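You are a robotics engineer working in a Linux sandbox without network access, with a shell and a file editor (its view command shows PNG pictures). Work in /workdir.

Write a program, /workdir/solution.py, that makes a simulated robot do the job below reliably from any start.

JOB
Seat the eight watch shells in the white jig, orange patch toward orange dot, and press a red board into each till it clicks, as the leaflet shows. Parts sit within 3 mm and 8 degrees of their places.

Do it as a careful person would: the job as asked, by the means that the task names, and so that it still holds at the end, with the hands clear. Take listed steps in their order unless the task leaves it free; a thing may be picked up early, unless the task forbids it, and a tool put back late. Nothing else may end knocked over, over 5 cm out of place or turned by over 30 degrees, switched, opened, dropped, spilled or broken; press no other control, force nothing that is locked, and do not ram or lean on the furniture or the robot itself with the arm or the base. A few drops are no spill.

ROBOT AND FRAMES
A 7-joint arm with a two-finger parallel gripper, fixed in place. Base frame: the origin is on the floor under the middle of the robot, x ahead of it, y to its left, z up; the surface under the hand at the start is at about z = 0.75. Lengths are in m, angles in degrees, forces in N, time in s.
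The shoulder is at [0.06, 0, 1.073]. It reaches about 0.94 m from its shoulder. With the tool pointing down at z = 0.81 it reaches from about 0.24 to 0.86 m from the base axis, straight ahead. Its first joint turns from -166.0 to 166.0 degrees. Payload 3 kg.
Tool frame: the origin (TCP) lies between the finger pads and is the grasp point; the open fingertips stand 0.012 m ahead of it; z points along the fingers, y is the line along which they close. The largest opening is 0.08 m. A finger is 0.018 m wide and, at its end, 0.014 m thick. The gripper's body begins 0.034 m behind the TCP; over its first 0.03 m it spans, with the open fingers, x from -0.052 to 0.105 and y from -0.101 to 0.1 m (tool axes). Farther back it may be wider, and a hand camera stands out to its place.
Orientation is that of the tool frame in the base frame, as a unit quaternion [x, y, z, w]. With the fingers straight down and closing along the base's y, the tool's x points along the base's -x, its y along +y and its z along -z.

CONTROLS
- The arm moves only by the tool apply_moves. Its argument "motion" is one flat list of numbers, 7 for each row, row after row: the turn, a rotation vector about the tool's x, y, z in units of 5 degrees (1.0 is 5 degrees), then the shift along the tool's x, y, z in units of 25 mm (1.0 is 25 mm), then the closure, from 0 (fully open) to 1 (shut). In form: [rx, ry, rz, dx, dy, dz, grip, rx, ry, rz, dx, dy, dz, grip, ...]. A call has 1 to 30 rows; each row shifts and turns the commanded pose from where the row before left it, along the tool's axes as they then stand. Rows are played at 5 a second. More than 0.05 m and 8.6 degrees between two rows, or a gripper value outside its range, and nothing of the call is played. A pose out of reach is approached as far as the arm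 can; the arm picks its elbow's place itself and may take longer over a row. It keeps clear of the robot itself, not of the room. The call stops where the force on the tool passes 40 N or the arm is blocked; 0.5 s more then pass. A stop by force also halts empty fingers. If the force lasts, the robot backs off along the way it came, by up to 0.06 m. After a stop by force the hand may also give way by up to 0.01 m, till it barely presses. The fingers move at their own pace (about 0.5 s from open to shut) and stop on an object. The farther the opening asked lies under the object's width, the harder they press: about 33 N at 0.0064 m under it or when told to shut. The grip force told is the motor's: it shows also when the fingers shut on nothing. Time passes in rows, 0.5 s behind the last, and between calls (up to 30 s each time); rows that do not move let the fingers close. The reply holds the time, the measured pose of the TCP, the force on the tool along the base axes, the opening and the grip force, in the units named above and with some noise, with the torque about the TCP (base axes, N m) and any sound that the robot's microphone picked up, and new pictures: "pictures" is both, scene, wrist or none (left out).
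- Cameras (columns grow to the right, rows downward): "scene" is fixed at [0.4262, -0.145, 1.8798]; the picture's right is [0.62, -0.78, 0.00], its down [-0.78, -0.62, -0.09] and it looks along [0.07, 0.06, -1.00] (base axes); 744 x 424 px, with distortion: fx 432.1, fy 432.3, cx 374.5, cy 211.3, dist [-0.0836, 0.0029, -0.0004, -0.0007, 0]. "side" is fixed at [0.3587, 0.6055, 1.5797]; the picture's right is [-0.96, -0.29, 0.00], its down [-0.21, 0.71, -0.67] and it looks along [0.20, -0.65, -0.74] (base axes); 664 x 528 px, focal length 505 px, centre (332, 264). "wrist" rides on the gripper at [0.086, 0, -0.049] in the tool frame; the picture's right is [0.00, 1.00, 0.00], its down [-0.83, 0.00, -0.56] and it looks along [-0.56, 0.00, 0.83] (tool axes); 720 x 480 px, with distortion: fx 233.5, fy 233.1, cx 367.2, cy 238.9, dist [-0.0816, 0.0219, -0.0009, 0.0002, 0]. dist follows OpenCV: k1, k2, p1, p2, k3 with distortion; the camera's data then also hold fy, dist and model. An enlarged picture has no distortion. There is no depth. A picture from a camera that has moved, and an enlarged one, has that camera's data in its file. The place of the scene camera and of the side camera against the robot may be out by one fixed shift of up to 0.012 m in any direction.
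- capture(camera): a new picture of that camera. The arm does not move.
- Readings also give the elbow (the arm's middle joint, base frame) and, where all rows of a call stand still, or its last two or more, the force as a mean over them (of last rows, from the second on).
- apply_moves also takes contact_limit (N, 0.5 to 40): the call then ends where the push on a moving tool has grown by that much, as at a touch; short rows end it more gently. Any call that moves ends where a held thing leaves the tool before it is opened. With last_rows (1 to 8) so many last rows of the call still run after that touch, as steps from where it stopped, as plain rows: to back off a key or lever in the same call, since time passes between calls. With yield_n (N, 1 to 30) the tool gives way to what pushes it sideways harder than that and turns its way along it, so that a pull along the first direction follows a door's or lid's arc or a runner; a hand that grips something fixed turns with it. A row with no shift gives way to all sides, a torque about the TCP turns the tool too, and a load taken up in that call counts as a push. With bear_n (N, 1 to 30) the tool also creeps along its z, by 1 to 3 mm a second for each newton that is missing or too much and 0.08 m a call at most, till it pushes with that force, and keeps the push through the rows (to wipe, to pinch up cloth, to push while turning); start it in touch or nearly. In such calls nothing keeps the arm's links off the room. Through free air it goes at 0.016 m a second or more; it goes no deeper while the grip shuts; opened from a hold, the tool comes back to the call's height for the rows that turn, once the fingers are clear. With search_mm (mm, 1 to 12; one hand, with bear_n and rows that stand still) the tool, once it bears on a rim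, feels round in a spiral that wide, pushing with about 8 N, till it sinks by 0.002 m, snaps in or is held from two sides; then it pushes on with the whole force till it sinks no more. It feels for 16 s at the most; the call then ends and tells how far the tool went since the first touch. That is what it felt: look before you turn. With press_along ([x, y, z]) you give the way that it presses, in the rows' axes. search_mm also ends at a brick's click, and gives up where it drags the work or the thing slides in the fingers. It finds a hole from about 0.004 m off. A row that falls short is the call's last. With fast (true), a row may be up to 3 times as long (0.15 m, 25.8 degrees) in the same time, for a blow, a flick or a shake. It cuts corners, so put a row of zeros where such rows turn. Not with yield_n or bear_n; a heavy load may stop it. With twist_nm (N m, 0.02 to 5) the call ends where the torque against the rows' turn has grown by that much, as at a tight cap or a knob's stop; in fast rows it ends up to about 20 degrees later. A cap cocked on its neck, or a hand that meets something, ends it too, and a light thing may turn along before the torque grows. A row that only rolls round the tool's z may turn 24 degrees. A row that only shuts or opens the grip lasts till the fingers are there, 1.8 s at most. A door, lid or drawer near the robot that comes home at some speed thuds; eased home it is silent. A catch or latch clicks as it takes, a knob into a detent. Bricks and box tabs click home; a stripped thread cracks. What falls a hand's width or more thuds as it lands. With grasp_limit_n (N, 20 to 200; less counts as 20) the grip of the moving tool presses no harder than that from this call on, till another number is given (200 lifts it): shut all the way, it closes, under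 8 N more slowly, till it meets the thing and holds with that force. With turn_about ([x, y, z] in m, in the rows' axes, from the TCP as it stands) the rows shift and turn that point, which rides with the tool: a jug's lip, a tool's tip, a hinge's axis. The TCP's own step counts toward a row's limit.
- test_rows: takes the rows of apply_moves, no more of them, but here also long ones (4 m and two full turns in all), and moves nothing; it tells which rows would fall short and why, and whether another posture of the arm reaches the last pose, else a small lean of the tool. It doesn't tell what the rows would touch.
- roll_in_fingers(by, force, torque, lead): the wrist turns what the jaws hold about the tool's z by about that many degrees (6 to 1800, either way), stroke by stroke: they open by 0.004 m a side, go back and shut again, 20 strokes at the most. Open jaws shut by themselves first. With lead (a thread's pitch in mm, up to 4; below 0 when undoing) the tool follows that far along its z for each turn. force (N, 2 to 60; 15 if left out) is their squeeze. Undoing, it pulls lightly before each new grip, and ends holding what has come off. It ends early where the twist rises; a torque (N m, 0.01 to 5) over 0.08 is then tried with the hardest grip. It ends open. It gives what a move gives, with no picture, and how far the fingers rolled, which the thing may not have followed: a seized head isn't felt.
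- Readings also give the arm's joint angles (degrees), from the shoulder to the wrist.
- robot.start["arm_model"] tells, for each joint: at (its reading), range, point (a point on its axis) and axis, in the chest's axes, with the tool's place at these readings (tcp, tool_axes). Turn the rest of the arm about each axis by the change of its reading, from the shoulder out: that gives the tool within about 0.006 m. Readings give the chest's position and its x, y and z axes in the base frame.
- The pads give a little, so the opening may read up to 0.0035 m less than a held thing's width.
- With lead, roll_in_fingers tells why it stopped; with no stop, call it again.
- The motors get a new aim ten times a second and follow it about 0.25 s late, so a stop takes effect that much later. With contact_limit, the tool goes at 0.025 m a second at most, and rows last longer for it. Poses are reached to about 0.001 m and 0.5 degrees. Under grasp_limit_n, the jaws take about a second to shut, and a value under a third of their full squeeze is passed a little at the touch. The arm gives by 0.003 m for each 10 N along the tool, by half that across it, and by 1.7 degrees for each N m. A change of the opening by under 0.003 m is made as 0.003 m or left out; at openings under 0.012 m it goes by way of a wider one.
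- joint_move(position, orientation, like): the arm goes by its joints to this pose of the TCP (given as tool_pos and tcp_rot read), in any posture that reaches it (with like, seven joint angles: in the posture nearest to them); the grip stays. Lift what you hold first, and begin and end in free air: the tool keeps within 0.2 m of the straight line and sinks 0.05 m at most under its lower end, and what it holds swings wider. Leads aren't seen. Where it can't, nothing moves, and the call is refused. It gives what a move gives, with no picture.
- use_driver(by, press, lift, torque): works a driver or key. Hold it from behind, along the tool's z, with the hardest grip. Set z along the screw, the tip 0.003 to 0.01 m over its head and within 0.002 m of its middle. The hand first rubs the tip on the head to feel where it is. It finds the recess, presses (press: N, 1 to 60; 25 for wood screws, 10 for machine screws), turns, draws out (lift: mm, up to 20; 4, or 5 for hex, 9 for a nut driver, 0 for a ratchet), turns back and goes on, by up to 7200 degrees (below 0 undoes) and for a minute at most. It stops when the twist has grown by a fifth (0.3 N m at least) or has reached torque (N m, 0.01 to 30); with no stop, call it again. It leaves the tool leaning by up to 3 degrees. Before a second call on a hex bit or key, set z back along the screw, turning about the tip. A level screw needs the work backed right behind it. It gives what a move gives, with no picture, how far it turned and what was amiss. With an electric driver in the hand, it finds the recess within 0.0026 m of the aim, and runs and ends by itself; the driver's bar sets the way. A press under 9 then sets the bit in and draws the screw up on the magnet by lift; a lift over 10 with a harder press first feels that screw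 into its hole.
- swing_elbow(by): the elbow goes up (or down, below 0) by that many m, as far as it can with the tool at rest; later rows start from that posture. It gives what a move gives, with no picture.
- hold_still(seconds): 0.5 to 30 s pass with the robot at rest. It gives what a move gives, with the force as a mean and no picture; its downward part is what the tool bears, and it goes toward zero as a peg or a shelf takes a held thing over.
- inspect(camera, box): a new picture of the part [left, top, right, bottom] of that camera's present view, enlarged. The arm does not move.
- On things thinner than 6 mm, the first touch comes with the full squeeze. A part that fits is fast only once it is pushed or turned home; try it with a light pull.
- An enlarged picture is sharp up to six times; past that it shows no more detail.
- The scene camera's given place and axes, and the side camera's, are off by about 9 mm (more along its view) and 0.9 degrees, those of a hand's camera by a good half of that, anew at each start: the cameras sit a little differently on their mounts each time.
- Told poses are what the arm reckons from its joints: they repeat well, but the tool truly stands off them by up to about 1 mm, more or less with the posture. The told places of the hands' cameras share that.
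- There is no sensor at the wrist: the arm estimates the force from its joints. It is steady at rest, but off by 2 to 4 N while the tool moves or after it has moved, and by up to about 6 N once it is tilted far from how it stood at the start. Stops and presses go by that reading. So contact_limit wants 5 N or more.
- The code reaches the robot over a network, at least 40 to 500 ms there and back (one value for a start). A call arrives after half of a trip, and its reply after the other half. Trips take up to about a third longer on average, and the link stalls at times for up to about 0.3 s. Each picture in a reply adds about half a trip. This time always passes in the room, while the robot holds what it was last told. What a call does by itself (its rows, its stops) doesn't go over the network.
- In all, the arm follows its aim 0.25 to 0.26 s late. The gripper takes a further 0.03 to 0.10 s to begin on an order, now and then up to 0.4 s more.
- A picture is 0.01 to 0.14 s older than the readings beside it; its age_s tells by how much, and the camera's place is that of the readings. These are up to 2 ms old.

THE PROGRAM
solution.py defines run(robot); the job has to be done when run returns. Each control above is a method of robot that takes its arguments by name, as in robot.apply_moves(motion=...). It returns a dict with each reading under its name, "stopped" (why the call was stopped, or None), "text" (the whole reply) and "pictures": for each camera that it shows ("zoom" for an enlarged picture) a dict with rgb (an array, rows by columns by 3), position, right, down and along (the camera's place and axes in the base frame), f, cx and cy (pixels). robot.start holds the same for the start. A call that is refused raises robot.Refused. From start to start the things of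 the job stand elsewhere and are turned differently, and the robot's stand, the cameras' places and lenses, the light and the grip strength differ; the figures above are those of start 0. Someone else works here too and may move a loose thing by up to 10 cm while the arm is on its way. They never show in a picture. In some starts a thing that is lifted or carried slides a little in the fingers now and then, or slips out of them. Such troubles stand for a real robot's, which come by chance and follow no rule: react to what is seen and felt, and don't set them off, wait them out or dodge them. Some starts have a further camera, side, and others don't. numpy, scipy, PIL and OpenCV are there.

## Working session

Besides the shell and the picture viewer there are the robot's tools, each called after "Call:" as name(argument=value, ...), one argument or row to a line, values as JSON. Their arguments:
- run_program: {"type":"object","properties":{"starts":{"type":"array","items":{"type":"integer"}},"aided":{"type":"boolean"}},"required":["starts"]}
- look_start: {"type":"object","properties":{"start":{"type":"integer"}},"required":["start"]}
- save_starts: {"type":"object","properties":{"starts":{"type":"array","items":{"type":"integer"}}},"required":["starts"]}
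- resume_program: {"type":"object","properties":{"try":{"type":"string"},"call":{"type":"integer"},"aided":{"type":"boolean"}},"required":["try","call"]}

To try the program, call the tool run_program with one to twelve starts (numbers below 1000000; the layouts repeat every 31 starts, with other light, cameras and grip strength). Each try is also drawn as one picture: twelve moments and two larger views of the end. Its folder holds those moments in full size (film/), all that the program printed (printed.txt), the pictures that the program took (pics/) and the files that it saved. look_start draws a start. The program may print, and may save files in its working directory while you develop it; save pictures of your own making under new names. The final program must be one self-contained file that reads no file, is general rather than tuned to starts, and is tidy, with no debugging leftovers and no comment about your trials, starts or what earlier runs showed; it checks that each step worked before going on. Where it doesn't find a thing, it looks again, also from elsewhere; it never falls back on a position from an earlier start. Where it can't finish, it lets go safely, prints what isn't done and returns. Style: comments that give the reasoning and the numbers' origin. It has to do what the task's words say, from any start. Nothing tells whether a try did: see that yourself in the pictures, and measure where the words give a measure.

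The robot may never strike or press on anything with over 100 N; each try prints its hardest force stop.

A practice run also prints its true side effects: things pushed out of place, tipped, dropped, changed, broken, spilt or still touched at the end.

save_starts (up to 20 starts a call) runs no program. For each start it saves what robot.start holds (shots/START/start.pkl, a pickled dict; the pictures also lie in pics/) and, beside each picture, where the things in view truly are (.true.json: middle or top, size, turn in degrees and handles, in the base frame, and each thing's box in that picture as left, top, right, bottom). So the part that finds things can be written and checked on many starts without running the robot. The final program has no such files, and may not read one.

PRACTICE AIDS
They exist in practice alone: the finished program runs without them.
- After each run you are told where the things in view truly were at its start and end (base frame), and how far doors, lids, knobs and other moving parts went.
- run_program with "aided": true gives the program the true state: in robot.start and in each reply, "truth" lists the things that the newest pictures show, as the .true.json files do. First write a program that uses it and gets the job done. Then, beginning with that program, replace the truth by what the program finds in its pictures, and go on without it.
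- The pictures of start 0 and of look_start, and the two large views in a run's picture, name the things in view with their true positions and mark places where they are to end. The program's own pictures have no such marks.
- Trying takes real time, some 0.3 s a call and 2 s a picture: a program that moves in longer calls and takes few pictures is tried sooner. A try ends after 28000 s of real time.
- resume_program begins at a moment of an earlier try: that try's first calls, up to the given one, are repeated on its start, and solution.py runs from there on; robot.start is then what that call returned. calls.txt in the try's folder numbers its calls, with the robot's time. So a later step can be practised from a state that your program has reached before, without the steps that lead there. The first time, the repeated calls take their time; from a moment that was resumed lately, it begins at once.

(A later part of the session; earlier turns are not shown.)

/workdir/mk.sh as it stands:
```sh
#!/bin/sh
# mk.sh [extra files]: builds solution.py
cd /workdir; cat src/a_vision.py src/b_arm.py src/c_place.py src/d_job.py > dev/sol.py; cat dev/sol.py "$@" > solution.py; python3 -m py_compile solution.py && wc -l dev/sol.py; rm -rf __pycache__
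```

```bash
cd /workdir && cat src/c_place.py
```

```text
# ---------------------------------------------------------------- the jig

# The jig's frame lies on its plate amid the nests; x points away from the dots, and y away
# from the robot. The nests are listed as they are filled: the far row first.
PLATE, NEST_FLOOR = 12 * MM, 4 * MM  # Heights over the table and over the plate.
NESTS = [shift(x * MM, y * MM, NEST_FLOOR) for y in (35, -35) for x in (-105, -35, 35, 105)]
DOTS = np.array([nest[:3, 3] - (29 * MM, 0, NEST_FLOOR) for nest in NESTS])
DOT_SIZE = 6.4 * MM


def spot_jig(view):
    """The rough pose of the jig in a picture, or None. Any two orange spots 70 mm apart are
    tried as neighbours in a row; the white plate and the dark round it settle which they are."""
    pale = np.float32(colours(view.rgb)["pale"])
    # Blur pales a dot that is only 5 pixels wide, but it stays warmer than the white round it.
    r, _, b = np.moveaxis(cv2.GaussianBlur(view.rgb, (0, 0), 1) + 20, -1, 0)
    glow = cv2.morphologyEx(np.maximum(r / b, 0.9), cv2.MORPH_TOPHAT, np.ones((13, 13)))
    pixels = peaks(glow * (cv2.blur(pale, (13, 13)) > 0.9), 10, 0.15, 50)
    plate = lattice(np.linspace(-142, 142, 20), (-75, -64, 0, 64), [0])
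    beyond = lattice((-172, -160, 160, 172), (-70, -50, -30, 30, 50, 70), [0])
    best, least = None, 14  # Out of 18: eight dots, and ten for the plate.
    for error in (0, -0.012, 0.012):  # The camera may be off along its view, which changes all sizes.
        view.pose = view.told @ shift(z=error)
        spots = [view.on_plane([pixel], TABLE_Z + PLATE)[0] for pixel in pixels]
        pairs = [(a, b) for a, b in permutations(spots, 2) if abs(norm(b - a) - 0.07) < 0.005]
        for (a, b), first in product(pairs, DOTS):
            frame = shift(*a) @ spin("z", heading(b - a)) @ shift(*-first)
            gaps = norm(carry(frame, DOTS)[:, None] - spots, axis=2).min(axis=1)
            inner, outer = (sample(pale, view.project(carry(frame, points))[None])
                            for points in (plate, beyond))
            score = np.sum(ramp(1 - (gaps / 0.015) ** 2)) + 10 * (inner.mean() - outer.mean())
            if score > least:
                best, least = frame, score
    return best


def measure_dots(view, jig, within=16):
    """Each dot that is seen whole within so many mm of its place: its number and middle pixel."""
    grid = np.dstack(np.meshgrid(*[np.arange(-within, within, 0.25) * MM] * 2, [0.0]))
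    eye, found = (inv(jig) @ view.pose)[:3, 3], []
    for number, place in enumerate(DOTS):
        points = carry(jig, place + grid)
        # Seen flatly from +x, a dot lies partly behind its nest.
        if eye[0] - place[0] > 0.6 * eye[2] or not view.shows(points).all():
            continue
        r, g, b = np.moveaxis(sample(view.rgb, view.project(points)), -1, 0)
        glow = np.where(g > b, r - b, 0)
        glow -= np.median(glow)
        for blob in blobs(glow > max(0.5 * glow.max(), 20), 200):
            patch = points[blob[:, 1], blob[:, 0]]
            short, long = 4 * np.sqrt(np.linalg.eigvalsh(np.cov(patch[:, :2].T)))
            # A camera that is 20 mm off changes the size by up to a fifth.
            if short > 0.9 * long and abs(long / DOT_SIZE - 1) < 0.25:
                found.append((number, view.project(patch.mean(axis=0))))
    return found


def dot_misses(view, jig, dots):
    """How far (mm, across the line of sight) measured dots lie from where they should."""
    places = carry(jig, DOTS)
    return np.ravel([(view.project(places[number]) - pixel) / view.scale(places[number]) / MM
                     for number, pixel in dots])


def calibrate(arm, views, readings, jig):
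    """The camera's correction, the joints' offsets and the jig's pose that agree best with the
    dots in all views. Offsets that nearly cancel at the TCP can still lean the camera by 0.7
    degrees, which is more than the fits allow."""
    # From opposite sides, the camera's error shifts the dots by twice its size.
    sights = [(view, measure_dots(view, jig, within=30)) for view in views]

    def unpack(x):  # The first joint's offset is part of the jig's pose, the last one's of the camera's.
        return (nudge(np.r_[np.radians(x[:3]), x[3:6] * MM]), np.r_[0, x[10:], 0],
                jig @ shift(*x[6:9] * MM) @ spin("z", x[9]))

    def misses(x):
        correction, offsets, frame = unpack(x)
        for view, reading in zip(views, readings):
            view.pose = view.told @ arm.camera_error(arm.tool_error(reading, offsets), correction)
        # Where the views tell little, the fit leans on the table's told height and on small
        # offsets: 0.1 degrees, or 1 mm at the arm's length, counts like a dot that is 0.3 mm off.
        return np.concatenate([dot_misses(view, frame, dots) for view, dots in sights]
                              + [x * 0.01, offsets * 3, [(frame[2, 3] - PLATE - TABLE_Z) / MM]])

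    fit = least_squares(misses, np.zeros(15), loss="soft_l1", f_scale=0.3)
    if sum(len(dots) >= 2 for _, dots in sights) < 5 or np.median(abs(fit.fun)) > 0.4:
        raise Trouble("the camera can't be calibrated on the dots")
    return unpack(fit.x)


SKIRT = BOARD.edges[BOARD.edges[:, 9] == OUTLINE, :3] * MM  # Points round a board's outline.


def inside_floors(points):
    """How far points in the jig's frame lie within the outline of a nest's floor. The floors
    are 45.6 x 39.6 mm, so the gaps between them are 1.2 mm narrower than a board."""
    x, y = abs(abs(abs(points[..., 0]) - 0.07) - 0.035), abs(abs(points[..., 1]) - 0.035)
    return np.minimum(22.8 * MM - x, 19.8 * MM - y)


def ways_out(frame, caught):
    """Ways to free a board that is wedged under a nest's floor, the likeliest first; none if
    it lies free. Each is a list of strokes: force, turn (rotation vector) and length. An edge
    at the floor's height may lie on it or under a guide; that shows when it is `caught` in a lift."""
    skirt, motor = carry(frame, SKIRT), carry(frame, [BOARD.motor])[0]
    if not np.any((inside_floors(skirt) > -0.5 * MM) & (caught | (skirt[:, 2] < 2.5 * MM))):
        return []
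    push, lift = 18, 10 * UP  # About what the pads hold without creeping.
    line_up = -wrapped(4 * heading(frame[:3, 0])) / 4
    lined_up, ways = levelled(frame) @ spin("z", line_up), []

    # Where there is room close by, it is pushed and turned into that.
    moves, turns = lattice(range(-8, 9), range(-8, 9), [0]), np.arange(-20, 21, 2)
    goals = (pose(place=moves)[:, None] @ levelled(frame) @ spin("z", turns)).reshape(-1, 4, 4)
    goals = goals[inside_floors(carry(goals, SKIRT)).max(axis=1) < -1.5 * MM]
    if len(goals):
        goal = goals[np.argmin(norm(carry(goals, SKIRT) - skirt, axis=(1, 2)))]
        move = (goal - levelled(frame))[:3] @ (*BOARD.grip_at, 1)
        turn = wrapped(heading(goal[:3, 0]) - heading(frame[:3, 0]))
        ways.append([(push * unit((goal - frame)[:3, 3]), turn * UP, norm(move))])

    # In a gap it is lined up and pushed toward its lower side, so that the higher one comes
    # out. That side is tipped up, to 26 degrees for the guides' sake, and leads the way out.
    across = max(np.eye(3)[:2], key=lambda axis: sum(
        inside_floors(carry(lined_up, SKIRT) + side * axis).max() for side in (-5 * MM, 5 * MM)))
    low = across * np.copysign(1, across @ frame[:3, 2])
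    ways.append([(push * low * (tilt(frame) < 5), line_up * UP, 0.02),
                 (lift, ramp(26 - tilt(frame)) * np.cross(UP, low), 0.02),
                 ((lift - push * low) / 2, 0 * UP, 0.006)])

    # A motor on a floor tilts the board by 5.7 degrees, unless its own edge is caught under
    # that floor. Then nothing helps but to slide the motor off, lengthwise.
    if inside_floors(motor) > -3 * MM and tilt(frame) < 4.6:
        moves = np.outer(np.arange(-60, 61) * MM, lined_up[:3, 0])
        move = min(moves[inside_floors(motor + moves) < -9 * MM], key=norm)
        ways.insert(0, [(push * unit(move), line_up * UP, norm(move))])
    return ways


# ---------------------------------------------------------------- the table

FINGER_ROW = 300  # The open fingers fill the wrist picture from here down.


@dataclass(eq=False)
class Part:
    kind: Kind
    pose: np.ndarray
    nest: int = None  # Where it sits; None while it is loose.
    clicked: bool = False

    @property
    def place(self):
        return self.pose[:3, 3]

    @property
    def body(self):
        return carry(self.pose, self.kind.body)

    @property
    def fallen(self):
        return tilt(self.pose) > 40  # Boards that lean on a rest or a nest have 35 at most.


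class Terrain:
    """The heights of jig, tray, mat and leaflet, on a 1 mm grid in the jig's frame."""
    MIDDLE = np.array([800, 600])
    RESTS = lattice((-102, -34, 34, 102), (-47, 47), [12])  # The white blocks on the mat.

    def __init__(self, jig, views=()):
        self.jig, self.table = jig, jig[2, 3] - PLATE
        self.heights = np.full(2 * self.MIDDLE[::-1], self.table, np.float32)
        self.block(jig, 3, -5.5, 300, 160, 0)
        self.block(jig, 3, -5.5, 344, 24, -5)  # Tabs and bolts.
        for nest in NESTS:
            self.block(jig @ nest, 0, 0, 45, 39, 0)
            for x, y in product((-1, 1), repeat=2):  # Corner guides.
                self.block(jig @ nest, 18.2 * x, 18.2 * y, 8.5, 2.5, 3.5)
                self.block(jig @ nest, 21.2 * x, 15 * y, 2.5, 9, 3.5)
        self.blue, self.leaflet, feet = [], None, []
        for view in views:
            masks = colours(cv2.GaussianBlur(view.rgb, (0, 0), 0.7))
            self.add_blue_things(view, masks)
            feet += self.pale_feet(view, masks)
        if feet:
            self.add_leaflet(feet)

    def cells(self, points):
        cells = np.round(carry(inv(self.jig), points)[..., :2] / MM).astype(np.int32) + self.MIDDLE
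        return np.clip(cells, 0, 2 * self.MIDDLE - 1).astype(np.int32)

    def under(self, points, heights=None):
        cells = self.cells(points)
        return (self.heights if heights is None else heights)[cells[..., 1], cells[..., 0]]

    def block(self, frame, x, y, length, width, top):
        """Add a box, given in mm in a level frame."""
        corners = carry(frame, lattice((x - length / 2, x + length / 2),
                                       (y - width / 2, y + width / 2), [top]))[[0, 1, 3, 2]]
        layer = cv2.fillConvexPoly(np.zeros_like(self.heights), self.cells(corners), corners[0, 2])
        np.maximum(self.heights, layer, out=self.heights)

    def add_blue_things(self, view, masks):
        """Tray and mat are both 280 x 200 mm; the mat is told by its rests."""
        for blob in blobs(masks["blue"][:FINGER_ROW + 20], 3000):
            outline = cv2.convexHull(blob.astype(np.int32))[:, 0]
            for top in (4, 25):  # The outline is the mat's top or the tray's rim.
                flat = view.on_plane(outline, self.table + top * MM)[:, :2]
                middle, sides, turn = cv2.minAreaRect(np.float32(flat))
                frame = shift(*middle, self.table) @ spin("z", turn + 90 * (sides[1] > sides[0]))
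                rests = carry(frame, np.vstack([self.RESTS + (0, y * MM, 0) for y in (-16, 0, 16)]))
                is_mat = sample(np.float32(masks["pale"]), view.project(rests)[None]).mean() > 0.6
                if (is_mat != (top == 4) or np.any(abs(np.sort(sides) - (0.2, 0.28)) > 0.015)
                        or any(apart(frame, other)[0] < 0.15 for other in self.blue)):
                    continue
                self.blue.append(frame)
                self.block(frame, 0, 0, 280, 200, 4)
                if is_mat:
                    for x, y, z in self.RESTS / MM:
                        self.block(frame, x, y, 14, 44, z)
                else:
                    for side in (-1, 1):
                        self.block(frame, 133 * side, 0, 16, 202, 25)
                        self.block(frame, 0, 93 * side, 282, 16, 25)

    def pale_feet(self, view, masks):
        """The front corners of each wide, pale thing behind the jig."""
        pixels = np.argwhere(masks["pale"][:FINGER_ROW])[:, ::-1]
        local = carry(inv(self.jig), view.on_plane(pixels, self.table))
        behind = np.zeros(masks["pale"].shape, bool)
        # The jig ends 76 mm behind its middle, the table 400 behind and 600 beside it.
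        behind[pixels[:, 1], pixels[:, 0]] = (abs(local[:, 1] - 0.22) < 0.125) & (abs(local[:, 0]) < 0.5)
        for blob in blobs(behind, 1000):
            points = carry(inv(self.jig), view.on_plane(blob, self.table))
            # A part that touches it in the picture stands out from its straight front edge.
            front = points[np.unique(blob[:, 0], return_index=True)[1]]
            slope, offset = siegelslopes(front[:, 1], front[:, 0])
            points = points[points[:, 1] > offset + slope * points[:, 0] - 3 * MM]
            yield carry(self.jig, [points[np.argmax(points @ (side, -2, 0))] for side in (-1, 1)])

    def add_leaflet(self, feet):
        """The leaflet's foot is 420 mm long, and it rises by 265 mm over 146. A battery beside it
        can make it seem longer, so the foot that is nearest that length is taken."""
        errors = [abs(norm(right - left) / MM - 420) for left, right in feet]
        if min(errors) < 60:
            left, right = feet[np.argmin(errors)]
            frame = shift(*(left + right) / 2) @ spin("z", heading(right - left))
            for y in range(0, 160, 4):
                self.block(frame, 0, y, 430 + min(errors), 4, min(8 + y * 265 / 146, 270))
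            self.leaflet = carry(frame, np.vstack([lattice((-215, 215), [0], [0]),
                                                   lattice((215, -215), [146], [265])]))

    def with_parts(self, parts):
        heights = self.heights.copy()
        brush = lattice((-1, 0, 1), (-1, 0, 1), [0])
        for part in parts:
            points = (part.body[:, None] + brush).reshape(-1, 3)
            cells = self.cells(points)
            np.maximum.at(heights, (cells[:, 1], cells[:, 0]), points[:, 2])
        return heights

    def table_mask(self, view):
        """Where a picture shows the table and what lies on it, less the leaflet and its drawings."""
        mask = np.zeros(view.rgb.shape[:2], np.float32)
        table = blobs(colours(view.rgb)["table"][:FINGER_ROW], 3000)
        if table:
            cv2.fillConvexPoly(mask, cv2.convexHull(np.vstack(table).astype(np.int32)), 1)
        if self.leaflet is not None:
            rim = np.linspace(self.leaflet, np.roll(self.leaflet, -1, axis=0), 12, axis=1)
            cv2.fillPoly(mask, [view.project(rim.reshape(-1, 3)).astype(np.int32)], 0)
        return mask

    def sightings(self, view):
        """What might be parts, as rank, kind and place. They are sought in a top view with 2 mm
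        cells: a board is a red patch, a shell a grey one that is dark about 17 mm from its middle.
        One that stands on edge is just a grey patch where the ground should be bare. Each rank
        also takes in pieces of what the ranks before it find."""
        across = (np.arange(-half, half, 2) * MM for half in self.MIDDLE)
        local = np.dstack(np.meshgrid(*across, [6 * MM - PLATE]))
        grid = carry(self.jig, local)
        pixels = view.project(grid)
        allowed = ((sample(self.table_mask(view), pixels) > 0.5) & view.shows(grid)
                   & (angle(view.pose[:3, 3] - grid, UP) < 52))
        top = sample(cv2.GaussianBlur(view.rgb, (0, 0), 0.6), pixels)
        masks, brightness = colours(top), top.max(axis=2)
        dark = brightness < 0.7 * cv2.morphologyEx(brightness, cv2.MORPH_CLOSE, np.ones((21, 21)))
        ring = np.float32(abs(norm(np.indices((25, 25)) - 12, axis=0) - 8.5) < 0.5)
        wall = cv2.filter2D(cv2.dilate(np.float32(dark), np.ones((3, 3))), -1, ring / ring.sum())
        red, grey = (cv2.GaussianBlur(np.float32(masks[name]), (0, 0), size)
                     for name, size in (("red", 5), ("pale", 3)))
        stray = grey * (cv2.dilate(self.under(grid), np.ones((15, 15))) < self.table + 5 * MM)
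        stray *= np.all(abs(local[..., :2]) < (0.55, 0.21), axis=2)  # The table's edges are grey too.
        # The limits lie between what parts score (over 0.3, 0.6 and 0.8) and other things.
        signs = (BOARD, red, 0.17), (SHELL, grey * wall ** 2, 0.5), (BOARD, stray, 0.7), (SHELL, stray, 0.7)
        found = []
        for rank, (kind, score, least) in enumerate(signs):
            for column, row in peaks(score * allowed, 15, least, 30):
                point = grid[row, column]
                # What lies on the jig seems farther off than it is.
                raised = view.on_plane([pixels[row, column]], point[2] + PLATE + NEST_FLOOR)[0]
                on_jig = np.all(abs(carry(inv(self.jig), [raised])[0, :2]) < (0.145, 0.075))
                found.append((rank, kind, raised if on_jig else point))
        return found

    def crowding(self, points, heights):
        """A cost for how little room these points have sideways; infinite where they touch.
        Heights are known to about 1.5 mm, so that much is let pass."""
        near = points[points[:, 2] < self.table + 0.28]
        ring = carry(spin("z", np.arange(0, 360, 45)), [(MM, 0, 0)])
        for room, cost in ((0, np.inf), (1, 110), (2, 45), (3, 15), (4.5, 5), (7, 2)):
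            if np.any(self.under(near + room * ring, heights) > near[:, 2] + 1.5 * MM):
                return cost
        return 0


# ---------------------------------------------------------------- grips

@dataclass(eq=False)
class Grip:
    tool: np.ndarray  # In the part's frame.
    held: np.ndarray  # The part in the tool's frame, once the jaws have squared it up.
    opening: float
    width: float
    cost: float


def make_grip(kind, square, width, pitch, roll, twist):
    """The grip that is turned so from the square one, or None if the fingers can't take it.
    A pitch (above 0 it lifts the camera) keeps the pads flat on the part; a roll or twist is
    for parts that can't be taken otherwise, and turns them as the jaws shut."""
    back = spin("y", pitch) @ shift(z=-kind.grip_depth)
    tool, squared = square @ spin("z", twist) @ spin("x", roll) @ back, square @ back
    lowest = ramp(kind.grip_at[2] + kind.grip_depth - TIP)
    rise = shift(z=ramp(lowest - carry(squared, finger_points(width))[:, 2].min()))
    tool, squared = rise @ tool, rise @ squared
    x, y, z = carry(inv(tool), kind.handle).T
    between = (abs(x) < 9 * MM) & (z < TIP - MM)
    if not between.any():
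        return None
    bite = TIP - z[between].min()
    opening = 2 * (abs(y[(abs(x) < 10 * MM) & (z < TIP + MM)]).max() + kind.play)
    x, y, z = carry(inv(tool), kind.body).T
    struck = (abs(x) < 10 * MM) & (abs(abs(y) - opening / 2 - 7 * MM) < 8 * MM) & (z < TIP)
    if bite < 4.5 * MM or struck.any() or carry(squared, HAND_POINTS)[:, 2].min() < 3 * MM:
        return None
    cost = (0.4 * abs(pitch - kind.pitch) + 1.2 * ramp(pitch - 26) + 2.5 * ramp(-pitch)
            + 2.5 * abs(roll) + 1.5 * abs(twist) + 20 * (roll != 0 or twist != 0))
    return Grip(tool, inv(squared), opening, width, cost)


def all_grips(kind):
    grips = []
    for (axis, width, cost), side in product(kind.grips, (1, -1)):
        y = side * np.array(axis, float)
        z = unit(y[2] * y - UP)
        square = pose(np.column_stack([np.cross(y, z), y, z]), kind.grip_at)
        for turns in product(range(-18, 52, 6), (-16, -8, 0, 8, 16), (-24, -12, 0, 12, 24)):
            grip = make_grip(kind, square, width, *turns)
            if grip:
                grip.cost += cost
                grips.append(grip)
    return grips


def distinct_holds(grips):
    """The ways in which these grips hold their part, and which of them each one does."""
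    holds, which = np.unique([grip.held.round(6) for grip in grips], axis=0, return_inverse=True)
    return holds, which.ravel()


def resting_pose(load):
    """How a held part is put on level ground: upright, or as nearly so as the hand can lean,
    with the part or the fingertips touching."""
    hand, fingers = (carry(inv(load.pose), points) for points in (HAND_POINTS, finger_points(0)))
    turns = pose([np.eye(3), *(DOWN @ spin("y", np.arange(-30, 67, 3)) @ load.pose)[:, :3, :3]])
    turns[:, 2, 3] = -carry(turns, np.vstack([load.kind.body, fingers]))[..., 2].min(axis=1)
    return min(turns[carry(turns, hand)[..., 2].min(axis=1) > 3 * MM], key=tilt)


def righting_grips(part):
    """The grips on a fallen part, made on a stand-in that lies as it does, and a cost for how
    tilted and how high each would leave it. The hand can turn it by about 75 degrees, so an
    upturned part is first put on its side, unless it topples the right way up from there."""
    kind, grips = part.kind, []
    for (axis, width, _), depth in product(kind.grips, (3, 7, 10, 13)):
        level = unit(np.cross(axis, part.pose[2, :3]))
        lying = pose([level, axis, np.cross(level, axis)])
        lying[2, 3] = -carry(lying, kind.body)[:, 2].min()
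        standin = copy(kind)
        standin.handle, standin.body = carry(lying, kind.handle), carry(lying, kind.body)
        standin.grip_at, standin.grip_depth = standin.handle.mean(axis=0), depth * MM
        standin.grips = [((0, 1, 0), width, 300 + depth)]  # Any upright part goes first.
        for grip in all_grips(standin):
            grip.tool, grip.held = inv(lying) @ grip.tool, grip.held @ lying
            grips.append(grip)
    holds, which = distinct_holds(grips)
    rests = np.array([resting_pose(Part(kind, held)) for held in holds])
    # A degree must count for well over the 2.9 at most that it costs in the grip.
    return grips, (8 * tilt(rests) + 3 * carry(rests, kind.body)[..., 2].min(axis=1) / MM)[which]


def cheapest(costs, further_cost):
    """The index with the least sum of both costs, and that sum. The further cost is slow to
    reckon, so it is asked for only while it can matter."""
    best, least = None, np.inf
    for index in np.argsort(costs):
        if costs[index] >= least:
            break
        total = costs[index] + further_cost(index)
        if total < least:
            best, least = index, total
    return best, least
```

```bash
cd /workdir && sed -n 1,300p src/d_job.py
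```

```text
# ---------------------------------------------------------------- the job

HOVER = 55 * MM   # From this far back the camera sees a part whole, past the fingertips.
LET_GO = 11 * MM  # Opened by this, the fingers clear a nest's floor, 7.6 mm wider than a shell.


class Job:
    def __init__(self, robot):
        self.robot, self.arm = robot, Arm(robot)
        self.grips = {kind: all_grips(kind) for kind in (SHELL, BOARD)}
        self.jig = self.terrain = None
        self.home = self.arm.tool
        self.parts = []           # All that are known, but for the one in the hand.
        self.load = None          # The part in the hand, posed in the tool's frame.
        self.failed_grips = []    # Tool poses that were tried in vain.
        self.stuck = []           # Places of parts that can't be got loose.
        self.surveys = 0
        self.surveyed = False     # Whether the loose parts lie where they were last seen.

    # ------------------------------------------------------------ getting about

    def hand(self):
        """Points on the hand and on what it holds, in the tool's frame."""
        points = hand_points(self.arm.opening)
        return np.vstack([points, self.load.body]) if self.load else points

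    def heights(self, without=None):
        return self.terrain.with_parts([part for part in self.parts if part is not without])

    def travel(self, goal):
        """Go up, across and down to a pose. The way is kept low, so that a part that slips
        falls only a few cm, but over anything loose, which may have been moved."""
        arm, points = self.arm, self.hand()
        heights = cv2.dilate(np.maximum(self.heights(), self.terrain.table + 0.04), np.ones((21, 21)))
        straight = arm.route(goal)
        swell, routes = np.sin(np.linspace(0, np.pi, len(straight)))[:, None], []
        sideways = unit(np.cross(UP, straight[:, :3, 3] - SHOULDER))
        # A bow gets round the leaflet or the robot's base; a lean keeps the wrist bent in a turn.
        for bow, lean in product((0, -0.06, 0.06, -0.14, 0.14), (0, 20)):
            turns = Rotation.from_rotvec(lean * swell * sideways, degrees=True).as_matrix()
            route = twist_evenly(pose(turns @ straight[:, :3, :3],
                                      straight[:, :3, 3] + bow * swell * self.jig[:3, 1]))
            swept = carry(route, points)
            lifts = (self.terrain.under(swept, heights) - swept[..., 2]).max(axis=1) + 0.008
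            route[:, 2, 3] = np.maximum(route[:, 2, 3], (route[:, 2, 3] + lifts).max())
            cost = (300 * abs(bow) + 0.2 * lean + 600 * ramp(lifts.max())
                    + np.minimum(strain(route), 2000).mean())
            routes.append((cost, list(route)))
        route = min(routes, key=lambda entry: entry[0])[1]
        arm.run_through([route[0], *route, route[-1], goal])  # Doubled, corners aren't cut.
        arm.raise_elbow()

    def rise(self, by=0.045):
        self.arm.move(shift(z=by) @ self.arm.tool)

    # ------------------------------------------------------------ looking

    def find_jig(self):
        """Find the jig, first toward the table's middle as the scene camera shows it, and
        calibrate the arm on it."""
        arm = self.arm
        scene = View(self.robot.capture(camera="scene")["pictures"]["scene"])
        table = blobs(colours(scene.rgb)["table"], 3000)
        middle = np.median(scene.on_plane(np.vstack(table)[::20], TABLE_Z), axis=0) if table \
            else arm.tool[:3, 3]
        for turn, reach in ((0, 0.53), (0, 0.44), (25, 0.5), (-25, 0.5), (50, 0.5), (-50, 0.5)):
            goal = (shift(*SHOULDER[:2]) @ spin("z", heading(middle - SHOULDER) + turn)
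                    @ shift(reach, 0, TABLE_Z + 0.24) @ DOWN)
            arm.run_through(twist_evenly(arm.route(goal)))
            jig = spot_jig(arm.picture())
            if jig is not None:
                break
        else:
            raise Trouble("the jig isn't to be seen")
        self.jig, self.terrain = jig, Terrain(jig)
        # Turns about the vertical show the camera's sideways error, leans its error in height,
        # and views from the jig's two ends how the jig is turned.
        views, readings = [], []
        for x, z, yaw, pitch, roll in ((0, 110, 90, 0, 18), (0, 110, 90, 0, -18), (0, 130, 180, 25, 0),
                                       (0, 130, 170, 0, 0), (-120, 80, 90, 0, 0), (70, 80, 90, 0, 0),
                                       (0, 130, 10, 25, 0), (0, 70, 0, 0, 0), (110, 70, 0, 0, 0)):
            turn = spin("z", yaw) @ DOWN @ spin("y", pitch) @ spin("x", roll)
            self.travel(handy(jig @ shift(x * MM, 0, z * MM) @ turn))
            views.append(arm.picture())
            readings.append(arm.reading)
        arm.correction, arm.offsets, self.jig = calibrate(arm, views, readings, jig)
        self.terrain = Terrain(self.jig)
        self.home = handy(self.jig @ shift(0, -0.1, 0.3) @ spin("z", 90) @ DOWN)

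    def look_at(self, kind, point):
        """The pose of a part of this kind near a point, from close by, or None. Glare or a
        battery may hide it, or it may face away, so each further try is from another side."""
        tools = np.concatenate([shift(*point) @ spin("z", np.arange(0, 360, 15)) @ DOWN @ shift(x, 0, -z)
                                for x, z in ((0, 0.12), (0.07, 0.13), (0.15, 0.2))])
        heights, points = self.heights(), self.hand()
        costs = (strain(tools) + 300 * norm(tools[:, :3, 3] - point, axis=1)
                 + 0.05 * angle(tools[:, :3, 0], self.arm.tool[:3, 0]))
        fits, views = [(FAIR_FIT, None)], []
        for enough in (GOOD_FIT, FAIR_FIT, FAIR_FIT, FAIR_FIT):
            index, _ = cheapest(
                costs, lambda i: 20 * self.terrain.crowding(carry(tools[i], points), heights))
            if index is None:
                break
            self.travel(tools[index])
            views.append(self.arm.close_up(point, 0.04))
            fits.append(search(views[-1], kind, point, 0.025))
            if best_fit(fits)[0] > enough:
                break
            costs += 100 * (angle(tools[:, :3, 0], tools[index, :3, 0]) < 80)
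        if best_fit(fits)[0] < GOOD_FIT:
            # A seated shell that a board hides has the outline of an upturned one.
            fits += (fit for fit in fallen_fits(views, kind, point, 0.025)
                     if not self.within_seated_shell(carry(fit[1], kind.body).mean(axis=0)))
        return best_fit(fits)[1]

    def within_seated_shell(self, point):
        return any(norm((point - part.place)[:2]) < 0.016 and point[2] < part.body[:, 2].max()
                   for part in self.parts if part.kind is SHELL and part.nest is not None)

    def survey(self):
        """Map the table from above, and look closely at all that may be a loose part."""
        self.arm.open(FULL_OPENING)
        # The fingers pass over the leaflet's top. Each survey is from somewhat other places.
        aside, back = ((0, 0.1), (0.05, 0.15), (-0.05, 0.06))[self.surveys % 3]
        self.surveys += 1
        views = []
        for x in (0, -0.3, 0.3):
            self.travel(handy(self.jig @ shift(x + aside, -back, 0.36) @ spin("z", 90) @ DOWN))
            views.append(self.arm.picture())
        self.terrain = Terrain(self.jig, views)
        self.parts = [part for part in self.parts if part.nest is not None]
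        # Of several sightings of one thing, that from the nearest camera is kept.
        sightings = sorted(((norm(point - view.pose[:3, 3]), rank, kind, point) for view in views
                            for rank, kind, point in self.terrain.sightings(view)), key=lambda s: s[0])
        waiting = []
        for _, rank, kind, point in sightings:
            if not any(rank == other and norm(point - place) < 0.022 for other, _, place in waiting):
                waiting.append((rank, kind, point))
        while waiting:
            waiting.sort(key=lambda s: (s[0], norm(s[2] - self.arm.tool[:3, 3])))
            rank, kind, point = waiting.pop(0)
            known = any(norm(part.body - point, axis=1).min() < 0.01 if rank
                        else part.kind is BOARD and norm((part.place - point)[:2]) < 0.018
                        for part in self.parts)
            if not known and sum(part.kind is kind for part in self.parts) < len(NESTS):
                self.note(kind, self.look_at(kind, point))
        self.surveyed = True

    def note(self, kind, frame):
        """Enter a part that was seen at this pose, if any; gives its entry."""
        if frame is None:
            return None
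        part = next((part for part in self.parts
                     if part.kind is kind and apart(part.pose, frame)[0] < 0.01), None)
        if part is None:
            part = Part(kind, frame)
            self.parts.append(part)
        if not part.clicked:  # Lifting a board that has clicked would take its shell along.
            part.pose = frame
            part.nest = next((nest for nest in range(len(NESTS)) if self.sits(kind, frame, nest)), None)
        return part

    def sits(self, kind, frame, nest):
        """Whether a part at this pose is down in that nest. The limits are its play there and
        the error of measuring; on a guide or a rim it would be 3.5 mm higher or tilted."""
        local = inv(self.jig @ NESTS[nest] @ shift(z=kind.seat_z)) @ frame
        return (norm(local[:2, 3]) < 2.5 * MM and abs(local[2, 3]) < 1.8 * MM
                and tilt(local) < 3.5 and abs(heading(local[:3, 0])) < 7)

    def seated(self, kind, nest):
        return next((part for part in self.parts if part.kind is kind and part.nest == nest), None)

    def look_again(self, kind, guess, within=0.012):
        """The pose of a part that is in view from where the hand is, or None."""
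        return locate(self.arm.close_up(guess[:3, 3], 0.02 + within), kind, guess, within)

    def look_for(self, kind, guess):
        """The same, but going to look from other sides if need be: low down, as it may have toppled."""
        frame, foot = self.look_again(kind, guess), carry(guess, kind.body)[:, 2].min()
        point = np.r_[guess[:2, 3], min(guess[2, 3], foot + 6 * MM)]
        return self.look_at(kind, point) if frame is None else frame

    def confirm(self, part):
        """Measure a loose part anew; somebody may have moved it."""
        frame = self.look_for(part.kind, part.pose)
        if frame is None or apart(frame, part.pose)[0] > 6 * MM:
            raise Trouble(f"the {part.kind.name} is no longer where it was")
        part.pose = frame

    def check_load(self):
        """Measure how the part lies in the fingers; tells whether it was seen."""
        if not self.arm.holding:
            raise Trouble(f"the {self.load.kind.name} slipped out of the fingers")
        frame = self.look_again(self.load.kind, self.arm.tool @ self.load.pose, 0.015)
        if frame is not None:
            self.load.pose = inv(self.arm.tool) @ frame
        return frame is not None

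    # ------------------------------------------------------------ taking and putting down

    def failures_near(self, tools):
        """A cost for how often about these tool poses have been tried in vain."""
        return 35 * sum((norm(tools[:, :3, 3] - failed[:3, 3], axis=1) < 0.012)
                        & (norm(tools[:, :3, :3] - failed[:3, :3], axis=(1, 2)) < 0.4)
                        for failed in self.failed_grips)

    def best_grip(self, part, later=0, move=(0, 0, 0)):
        """The best grip on a part as it lies, or as it would after a move, and its cost.
        `later` is what each grip will cost once the part is lifted."""
        grips, later = righting_grips(part) if part.fallen else (self.grips[part.kind], later)
        heights = self.heights(without=part)
        tools = shift(*move) @ part.pose @ np.array([grip.tool for grip in grips])
        costs = (np.array([grip.cost for grip in grips]) + later + 0.2 * (180 - tilt(tools))
                 + 0.05 * angle(tools[:, :3, 0], self.arm.tool[:3, 0]) + self.failures_near(tools)
                 + np.maximum(strain(tools), strain(tools @ shift(z=-HOVER))))
        way_in = pose(place=np.outer((0, -0.006, -0.012, -HOVER), UP))
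        index, cost = cheapest(costs, lambda i: self.terrain.crowding(
            carry(tools[i] @ way_in, hand_points(grips[i].opening)).reshape(-1, 3), heights))
        # Lifting it would throw over a part that leans on it, so that one should go first.
        for other in self.parts:
            if other is not part and norm(other.place - part.place) < 0.07:
                gaps = other.body[:, None] - part.body
                over = gaps[norm(gaps[..., :2], axis=2) < 3 * MM, 2]
                cost += 300 * (len(over) > 0 and over.mean() > 0)
        return (None if index is None else grips[index]), cost

    def close_in(self, tool, kind):
        """Come to a pose at a part along the fingers, feeling the last 20 mm of the way."""
        distance, turn = apart(self.arm.tool, tool @ shift(z=-HOVER))
        if distance > 6 * MM or turn > 4:
            self.travel(tool @ shift(z=-HOVER))
        self.arm.move(tool @ shift(z=-0.02))
        if self.arm.feel(tool) > 3 * MM:
            raise Trouble(f"the hand touched something on its way to the {kind.name}")

    def grasp(self, part, later):
        """Look at a part once more from just above it, and shut the fingers on it."""
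        arm, (grip, _) = self.arm, self.best_grip(part, later)
        for _ in range(3):
            if grip is None:
                break
            arm.open(grip.opening)
            self.failed_grips.append(part.pose @ grip.tool)  # Struck off again if it works.
            self.travel(part.pose @ grip.tool @ shift(z=-HOVER))
            self.failed_grips.pop()
            self.confirm(part)
            grip, _ = self.best_grip(part, later)
            if grip and apart(arm.tool, part.pose @ grip.tool)[1] < 15:
                break
        if grip is None:
            raise Trouble(f"no grip reaches the {part.kind.name} at {part.place.round(2)}")
        tool = part.pose @ grip.tool
        self.failed_grips.append(tool)
        if abs(arm.opening - grip.opening) > MM:
            arm.open(grip.opening)
        self.close_in(tool, part.kind)
        arm.open(0)
        if not arm.holding or abs(arm.opening - grip.width) > 3 * MM:
            arm.open(grip.opening)
            raise Trouble(f"the fingers didn't get hold of the {part.kind.name}")
        self.failed_grips.pop()
        self.parts.remove(part)
        self.load = Part(part.kind, grip.held)

    def best_slide(self, board):
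        """The straight move over the table after which a board is easiest to take, or None."""
        terrain, heights = self.terrain, self.heights(without=board)
        spots = carry(self.jig, lattice(range(-480, 481, 15), range(-270, 301, 15), [0]))
        # It may come down from the mat, but not from the jig.
        spots = spots[abs(terrain.under(spots) - terrain.under(board.place[None])) < 5 * MM]
        moves = (spots - board.place) * (1, 1, 0)
        moves = moves[norm(moves, axis=1) < 0.2]
        costs = [500 * norm(move) + terrain.crowding(
            np.linspace(board.body, board.body + move, 21)[2:].reshape(-1, 3), heights) for move in moves]
        index, _ = cheapest(costs, lambda i: self.best_grip(board, move=moves[i])[1])
        return None if index is None else moves[index]

    def slide(self, board):
        """Draw a board that no grip reaches along under the shut fingertips; gives its entry.
        An edge of the tips is enough for that, so the hand may lean any way and reaches farther."""
        arm, terrain, move = self.arm, self.terrain, self.best_slide(board)
        if move is None:
            return board
        touches = carry(board.pose, [*lattice((-9, -2, 6), (-7, 0, 7), [BOARD_TOP / MM]),
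                                     BOARD.motor + (0, 5 * MM, 1.5 * MM)])
        edges = np.concatenate([shift(*touch) @ spin("z", np.arange(0, 360, 10)) @ DOWN @ spin("y", pitch)
                                for touch in touches for pitch in range(12, 49, 6)])
        tools = edges @ shift(9 * MM, 0, -TIP)
        way = pose(place=np.linspace(0, move, 11) - 3 * MM * UP)  # Pressing takes them that low.
        points, with_board, without = hand_points(0), self.heights(), self.heights(without=board)
        # The tips creep ahead of the board by some 5 mm, so they should start at its rear.
        costs = (6000 * (edges[:, :3, 3] - board.place) @ unit(move) + self.failures_near(tools)
                 + strain(way[0] @ tools) + strain(way[-1] @ tools))
        index, _ = cheapest(costs, lambda i: terrain.crowding(carry(tools[i], points), with_board) / 2
                            + terrain.crowding(carry(way @ tools[i], points).reshape(-1, 3), without))
        if index is None:
            return board
        tool = tools[index]
```

```bash
cd /workdir && sed -n 300,580p src/d_job.py
```

```text
        tool = tools[index]
        self.failed_grips.append(tool)  # That only counts if the board stays here.
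        arm.open(0)
        self.travel(tool @ shift(z=-HOVER))
        self.confirm(board)
        self.close_in(shift(z=3 * MM) @ tool, BOARD)
        arm.bear(tool, 7)  # With less, the tool's scatter would lift the tips now and then.
        arm.follow(line(arm.aim, way[-1] @ arm.aim, 4 * MM), pressing=True)
        self.rise(0.03)
        self.parts.remove(board)
        for share in (1, 0.6, 0.2):  # It may have stayed behind.
            frame = self.look_at(BOARD, board.place + share * move)
            if frame is not None:
                return self.note(BOARD, frame)
        raise Trouble("the board isn't where it was slid to")

    def pick(self, parts, later=0):
        """Take the easiest of these parts and lift it. A board that is wedged between the nests
        is eased out, with a new look and a new grip after each try."""
        arm, futile = self.arm, 0
        part = min(parts, key=lambda part: self.best_grip(part, later)[1])
        misses = sum(apart(failed, part.pose)[0] < 0.045 for failed in self.failed_grips)
        flat_board = part.kind is BOARD and not part.fallen
        # At 300 a grip is rolled, twisted, cramped and at the end of the reach, all at once.
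        if flat_board and self.best_grip(part)[1] + 100 * misses > 300:
            part = self.slide(part)
        for tries in range(8):
            self.grasp(part, later)
            ways = ways_out(inv(self.jig) @ part.pose, tries > 0) if flat_board else []
            if ways:
                arm.open(0, force=200)
                for force, turn, length in ways[futile % len(ways)]:
                    arm.ease(self.jig[:3, :3] @ force, self.jig[:3, :3] @ turn, length)
            if arm.feel(shift(z=0.012) @ arm.tool, force=14) < 3 * MM and arm.holding:
                return self.rise(0.021)
            before, part = part.body, self.leave()
            futile += norm(part.body - before, axis=1).max() < 2 * MM
            if futile > 3:
                break
        self.stuck.append(part.place)
        raise Trouble(f"the {part.kind.name} at {part.place.round(2)} is stuck")

    def release(self):
        """Let go and draw back; gives the pose that the part should have."""
        frame = self.arm.tool @ self.load.pose
        self.arm.open(self.arm.opening + LET_GO)
        self.load = None
        self.arm.move(self.arm.tool @ shift(z=-0.015), step=4 * MM)
        self.arm.move(self.arm.aim @ shift(z=0.015 - HOVER))
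        return frame

    def leave(self):
        """Let go of the part and see how it lies; gives its entry."""
        kind = self.load.kind
        part = self.note(kind, self.look_for(kind, self.release()))
        if part is None:
            raise Trouble(f"the {kind.name} isn't where it was let go")
        return part

    def set_aside(self, nest=0):
        """Put the part in the hand on a free spot of the table, where it is easy to take with
        the grip that suits that nest best."""
        kind, terrain, heights = self.load.kind, self.terrain, self.heights()
        grips = self.grips[kind]
        grip = grips[np.argmin([grip.cost for grip in grips] + self.grip_costs_at(kind, nest))]
        free = cv2.distanceTransform(np.uint8(heights < terrain.table + MM), cv2.DIST_L2, 5) * MM
        # The table reaches 350 mm in front of the jig and 550 to its sides.
        spots = carry(self.jig, lattice(range(-420, 421, 20), range(-280, 101, 20), [-PLATE / MM]))
        spots = spots[terrain.under(spots, free) > 0.052]
        frames = (pose(self.jig[:3, :3], spots)[:, None] @ spin("z", np.arange(0, 360, 45))).reshape(-1, 4, 4)
        rest = resting_pose(self.load)
        tools, next_tools = frames @ rest @ inv(self.load.pose), frames @ grip.tool
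        costs = strain(tools) + 3 * strain(next_tools) + 0.02 * angle(frames[:, :3, 0], self.jig[:3, 0])
        costs += 40 * sum(norm(frames[:, :3, 3] - end[:3, 3], axis=1) for end in (self.jig, self.arm.tool))
        points, next_points = self.hand(), hand_points(grip.opening)
        index, _ = cheapest(costs, lambda i: 5 * terrain.crowding(
            np.vstack([carry(tools[i], points), carry(next_tools[i], next_points)]) + 4 * MM * UP, heights))
        if index is None:
            raise Trouble(f"there is no spot to put the {kind.name} down")
        self.travel(shift(z=0.03) @ tools[index])
        self.check_load()
        goal = frames[index] @ rest @ inv(self.load.pose)
        self.arm.move(shift(z=0.012) @ goal)
        self.arm.feel(goal, MM)
        return self.leave()

    # ------------------------------------------------------------ assembling

    def seat_costs(self, kind, nest, holds, slack):
        """The strain of putting a part into a nest, for each way to hold it. It is infinite unless
        the hand is about upright and clear of everything, its fingers in the gaps of the nest,
        and its camera high enough to see in; `slack` widens these angles."""
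        (axis, width, _), heights = kind.grips[0], self.heights()
        tools = self.jig @ NESTS[nest] @ shift(z=kind.seat_z) @ inv(holds)
        fitting = ((abs(angle(tools[:, :3, 1], self.jig[:3, :3] @ axis) - 90) > 78 - slack)
                   & (tilt(tools) > 150 - slack) & (angle(tools[:, :3, 0], UP) < 98 + slack))
        fitting[fitting] = [np.isfinite(self.terrain.crowding(points, heights))
                            for points in carry(tools[fitting], hand_points(width + LET_GO))]
        return np.where(fitting, strain(tools), np.inf)

    def grip_costs_at(self, kind, nest, detour=250):
        """The same for each grip, with room for the degree or two that a part turns in the jaws.
        A grip that can't put it in costs the detour of taking it anew."""
        holds, which = distinct_holds(self.grips[kind])
        return np.minimum(self.seat_costs(kind, nest, holds, -1.5)[which], detour)

    def fits_as_held(self, nest, slack=0):
        return np.isfinite(self.seat_costs(self.load.kind, nest, self.load.pose[None], slack)[0])

    def find_seat(self, kind, nest):
        """Where the part has to go, measured in the posture that will put it there: the arm's
        errors of up to 1 mm change with its posture, and the fits have no more play than that."""
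        seat = self.jig @ NESTS[nest]
        # Up and back, so that the part in the hand doesn't hide its seat.
        tool = seat @ inv(self.load.pose)
        self.travel(pose(place=0.055 * UP - 0.022 * unit(tool[:3, 0] * (1, 1, 0))) @ tool)
        if kind is SHELL:
            view = self.arm.picture()
            points = carry(seat, lattice(range(-16, 13, 2), range(-14, 15, 2), [0]))
            floor = sample(view.rgb, view.project(points)[None])
            if np.mean(colours(floor)["pale"] & (floor[..., 1] > 0.5 * floor[..., 1].max())) < 0.9:
                raise Trouble("something lies in the nest")
            dots = [(n, pixel) for n, pixel in measure_dots(view, self.jig)
                    if norm(DOTS[n] - DOTS[nest]) < 0.11]
            # The pull toward no shift is a dot's error, 0.15 mm, over the arm's, 0.6 mm.
            fit = least_squares(lambda x: np.r_[dot_misses(view, shift(*x * MM) @ self.jig, dots), x / 4],
                                np.zeros(3))
            return shift(*fit.x * MM) @ seat
        shell = self.seated(SHELL, nest)
        frame = self.look_again(SHELL, shell.pose, 0.008)
        if frame is None or not self.sits(SHELL, frame, nest):
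            shell.nest = None
            raise Trouble("the shell isn't free in its nest")
        return levelled(frame) @ shift(z=CATCHES)

    def put_in(self, nest):
        """Lower the part in the hand into its nest and let go of it there."""
        arm, kind = self.arm, self.load.kind
        arm.clicked = False  # A light catch may already click as the board is set down.
        for _ in range(5):
            seat = self.find_seat(kind, nest)
            arm.move(shift(z=0.013) @ seat @ inv(self.load.pose))
            if not (self.check_load() and self.fits_as_held(nest, slack=6)):
                break
            # Rims and guides stand 4 mm over the seat. Each row scatters anew, so the part is
            # lined up just above them and goes down in one; on a rim that makes 13 N at most.
            goal = seat @ inv(self.load.pose)
            arm.settle(shift(z=5.7 * MM) @ goal)
            arm.follow([shift(z=0.2 * MM) @ goal] * 2, pressing=True)
            self.check_load()
            local = inv(seat) @ arm.tool @ self.load.pose
            if arm.clicked or (local[2, 3] < 1.3 * MM and tilt(local) < 3):
                part = self.note(kind, self.look_again(kind, self.release(), 0.008))
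                if part is None or part.nest != nest:
                    raise Trouble(f"the {kind.name} didn't stay in its seat")
                return
            arm.move(shift(z=0.008) @ arm.tool, step=2 * MM)
        raise Trouble(f"the {kind.name} doesn't go in as it is held")

    def press(self, board):
        """Press a board with the shut fingers until it clicks."""
        arm = self.arm
        # The shut fingertips are 26 x 18 mm and only fit lengthwise into the shell.
        on_top = shift(z=BOARD_TOP + TIP) @ spin("z", 90) @ DOWN
        self.travel(shift(z=0.045) @ levelled(board.pose) @ on_top)
        arm.open(0)
        nest, frame = board.nest, self.look_again(BOARD, board.pose, 0.008)
        if frame is None or not self.sits(BOARD, frame, nest):
            board.nest = None
            raise Trouble("the board doesn't lie in its shell")
        touch = levelled(frame) @ on_top
        arm.bear(touch, 33)  # Push fits take up to 25 N; the arm stops itself at 40.
        board.clicked, arm.clicked = arm.clicked, False
        arm.move(shift(z=0.03) @ touch, step=6 * MM)
        if not board.clicked:
            raise Trouble("the board didn't click")

    def loose(self, kind=None):
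        return [part for part in self.parts if part.nest is None and kind in (None, part.kind)
                and not self.stuck_near(part.place, 0.008)]

    def stuck_near(self, point, within):
        return any(norm(place - point) < within for place in self.stuck)

    def in_the_way(self):
        """Loose parts on the plate, or where the last batteries and the fingers stand out over it."""
        return [part for part in self.loose() if np.any(np.all(
            abs(carry(inv(self.jig), part.body)[:, :2] - (0.008, 0)) < (0.142, 0.076), axis=1))]

    def is_done(self, kind, nest):
        part = self.seated(kind, nest)
        return part is not None and (kind is SHELL or part.clicked)

    def is_due(self, kind, nest):
        return (not self.is_done(kind, nest) and (kind is SHELL or self.seated(SHELL, nest))
                and not self.stuck_near((self.jig @ NESTS[nest])[:3, 3], 0.05))

    def fill(self, kind, nest):
        """Get a part of this kind into that nest; a board is also pressed home."""
        if not self.surveyed:
            self.survey()
        for _ in range(len(self.in_the_way())):
            self.pick(self.in_the_way())
            self.check_load()
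            self.set_aside()
        if not self.seated(kind, nest):
            choice = self.loose(kind)
            if not choice:
                raise Trouble(f"no loose {kind.name} is to be seen")
            # One detour counts as much as a grip with 2 mm of room; a further one, far more.
            for detour in (45, 250, 250):
                self.pick(choice, self.grip_costs_at(kind, nest, detour))
                if self.check_load() and self.fits_as_held(nest):
                    break
                choice = [self.set_aside(nest)]
            else:
                raise Trouble(f"the {kind.name} can't be held as it has to go in")
            self.put_in(nest)
        if kind is BOARD:
            self.press(self.seated(BOARD, nest))

    def check_nests(self):
        """Look at each finished module once more."""
        for board in [part for part in self.parts if part.clicked]:
            frame = self.look_at(BOARD, board.place)
            if frame is None or not self.sits(BOARD, frame, board.nest):
                self.parts.remove(board)
                raise Trouble("a board has left its seat")

    def free_hand(self):
        """After a mishap: put down what is held, and draw the hand back."""
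        arm = self.arm
        try:
            twist = arm.reading["joint angles"][6] + 45
            if abs(twist) > 160:  # At its end, the last joint bars any other move.
                arm.move(arm.tool @ spin("z", -twist / 4))
            self.rise(0.03)
            arm.raise_elbow()
            if abs(arm.reading["joint angles"][4]) > 110 or arm.reading["joint angles"][5] < 3:
                arm.unwind(self.home)  # The wrist has flipped over.
            if self.load and arm.holding:
                self.check_load()
                self.set_aside()
        except (Trouble, self.robot.Refused) as trouble:
            print(f"While freeing the hand: {trouble}.")
            if self.load and arm.holding:  # Down where it is, until it touches.
                arm.feel(shift(z=self.terrain.table - arm.tool[2, 3]) @ arm.tool, force=6)
                arm.open(arm.opening + 8 * MM)
                arm.follow(line(arm.aim, arm.aim @ shift(z=-HOVER), 5 * MM))
        self.load = None

    def work(self):
        """Go through the leaflet's steps; gives those that are left."""
        steps = [(SHELL, 0), (BOARD, 0), *product((SHELL, BOARD), range(1, len(NESTS)))]
        failures, calibrated = Counter(), False
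        while sum(failures.values()) < 30:
            step = None
            try:
                if not calibrated:
                    self.find_jig()
                    calibrated = True
                step = next((step for step in steps if self.is_due(*step) and failures[step] < 6), None)
                if step is None:
                    self.check_nests()
                    self.travel(self.home)
                    break
                self.fill(*step)
            except (Trouble, self.robot.Refused) as trouble:
                print(f"Trouble: {trouble}.")
                failures[step] += 1
                self.surveyed = False
                self.free_hand()
        return [step for step in steps if not self.is_done(*step)]


def run(robot):
    left = Job(robot).work()
    if left:
        print("Not done:", ", ".join(f"{kind.name} in nest {nest + 1}" for kind, nest in left))
    else:
        print("All eight shells are seated, and each board has clicked home.")
```

```bash
cd /workdir && ./mk.sh && cp solution.py dev/solution_060.py && grep -n -i -E "debug|truth|open\(.*\.(txt|json|png|pkl)|imwrite|trial|start [0-9]" solution.py
```

```text
1736 dev/sol.py
```

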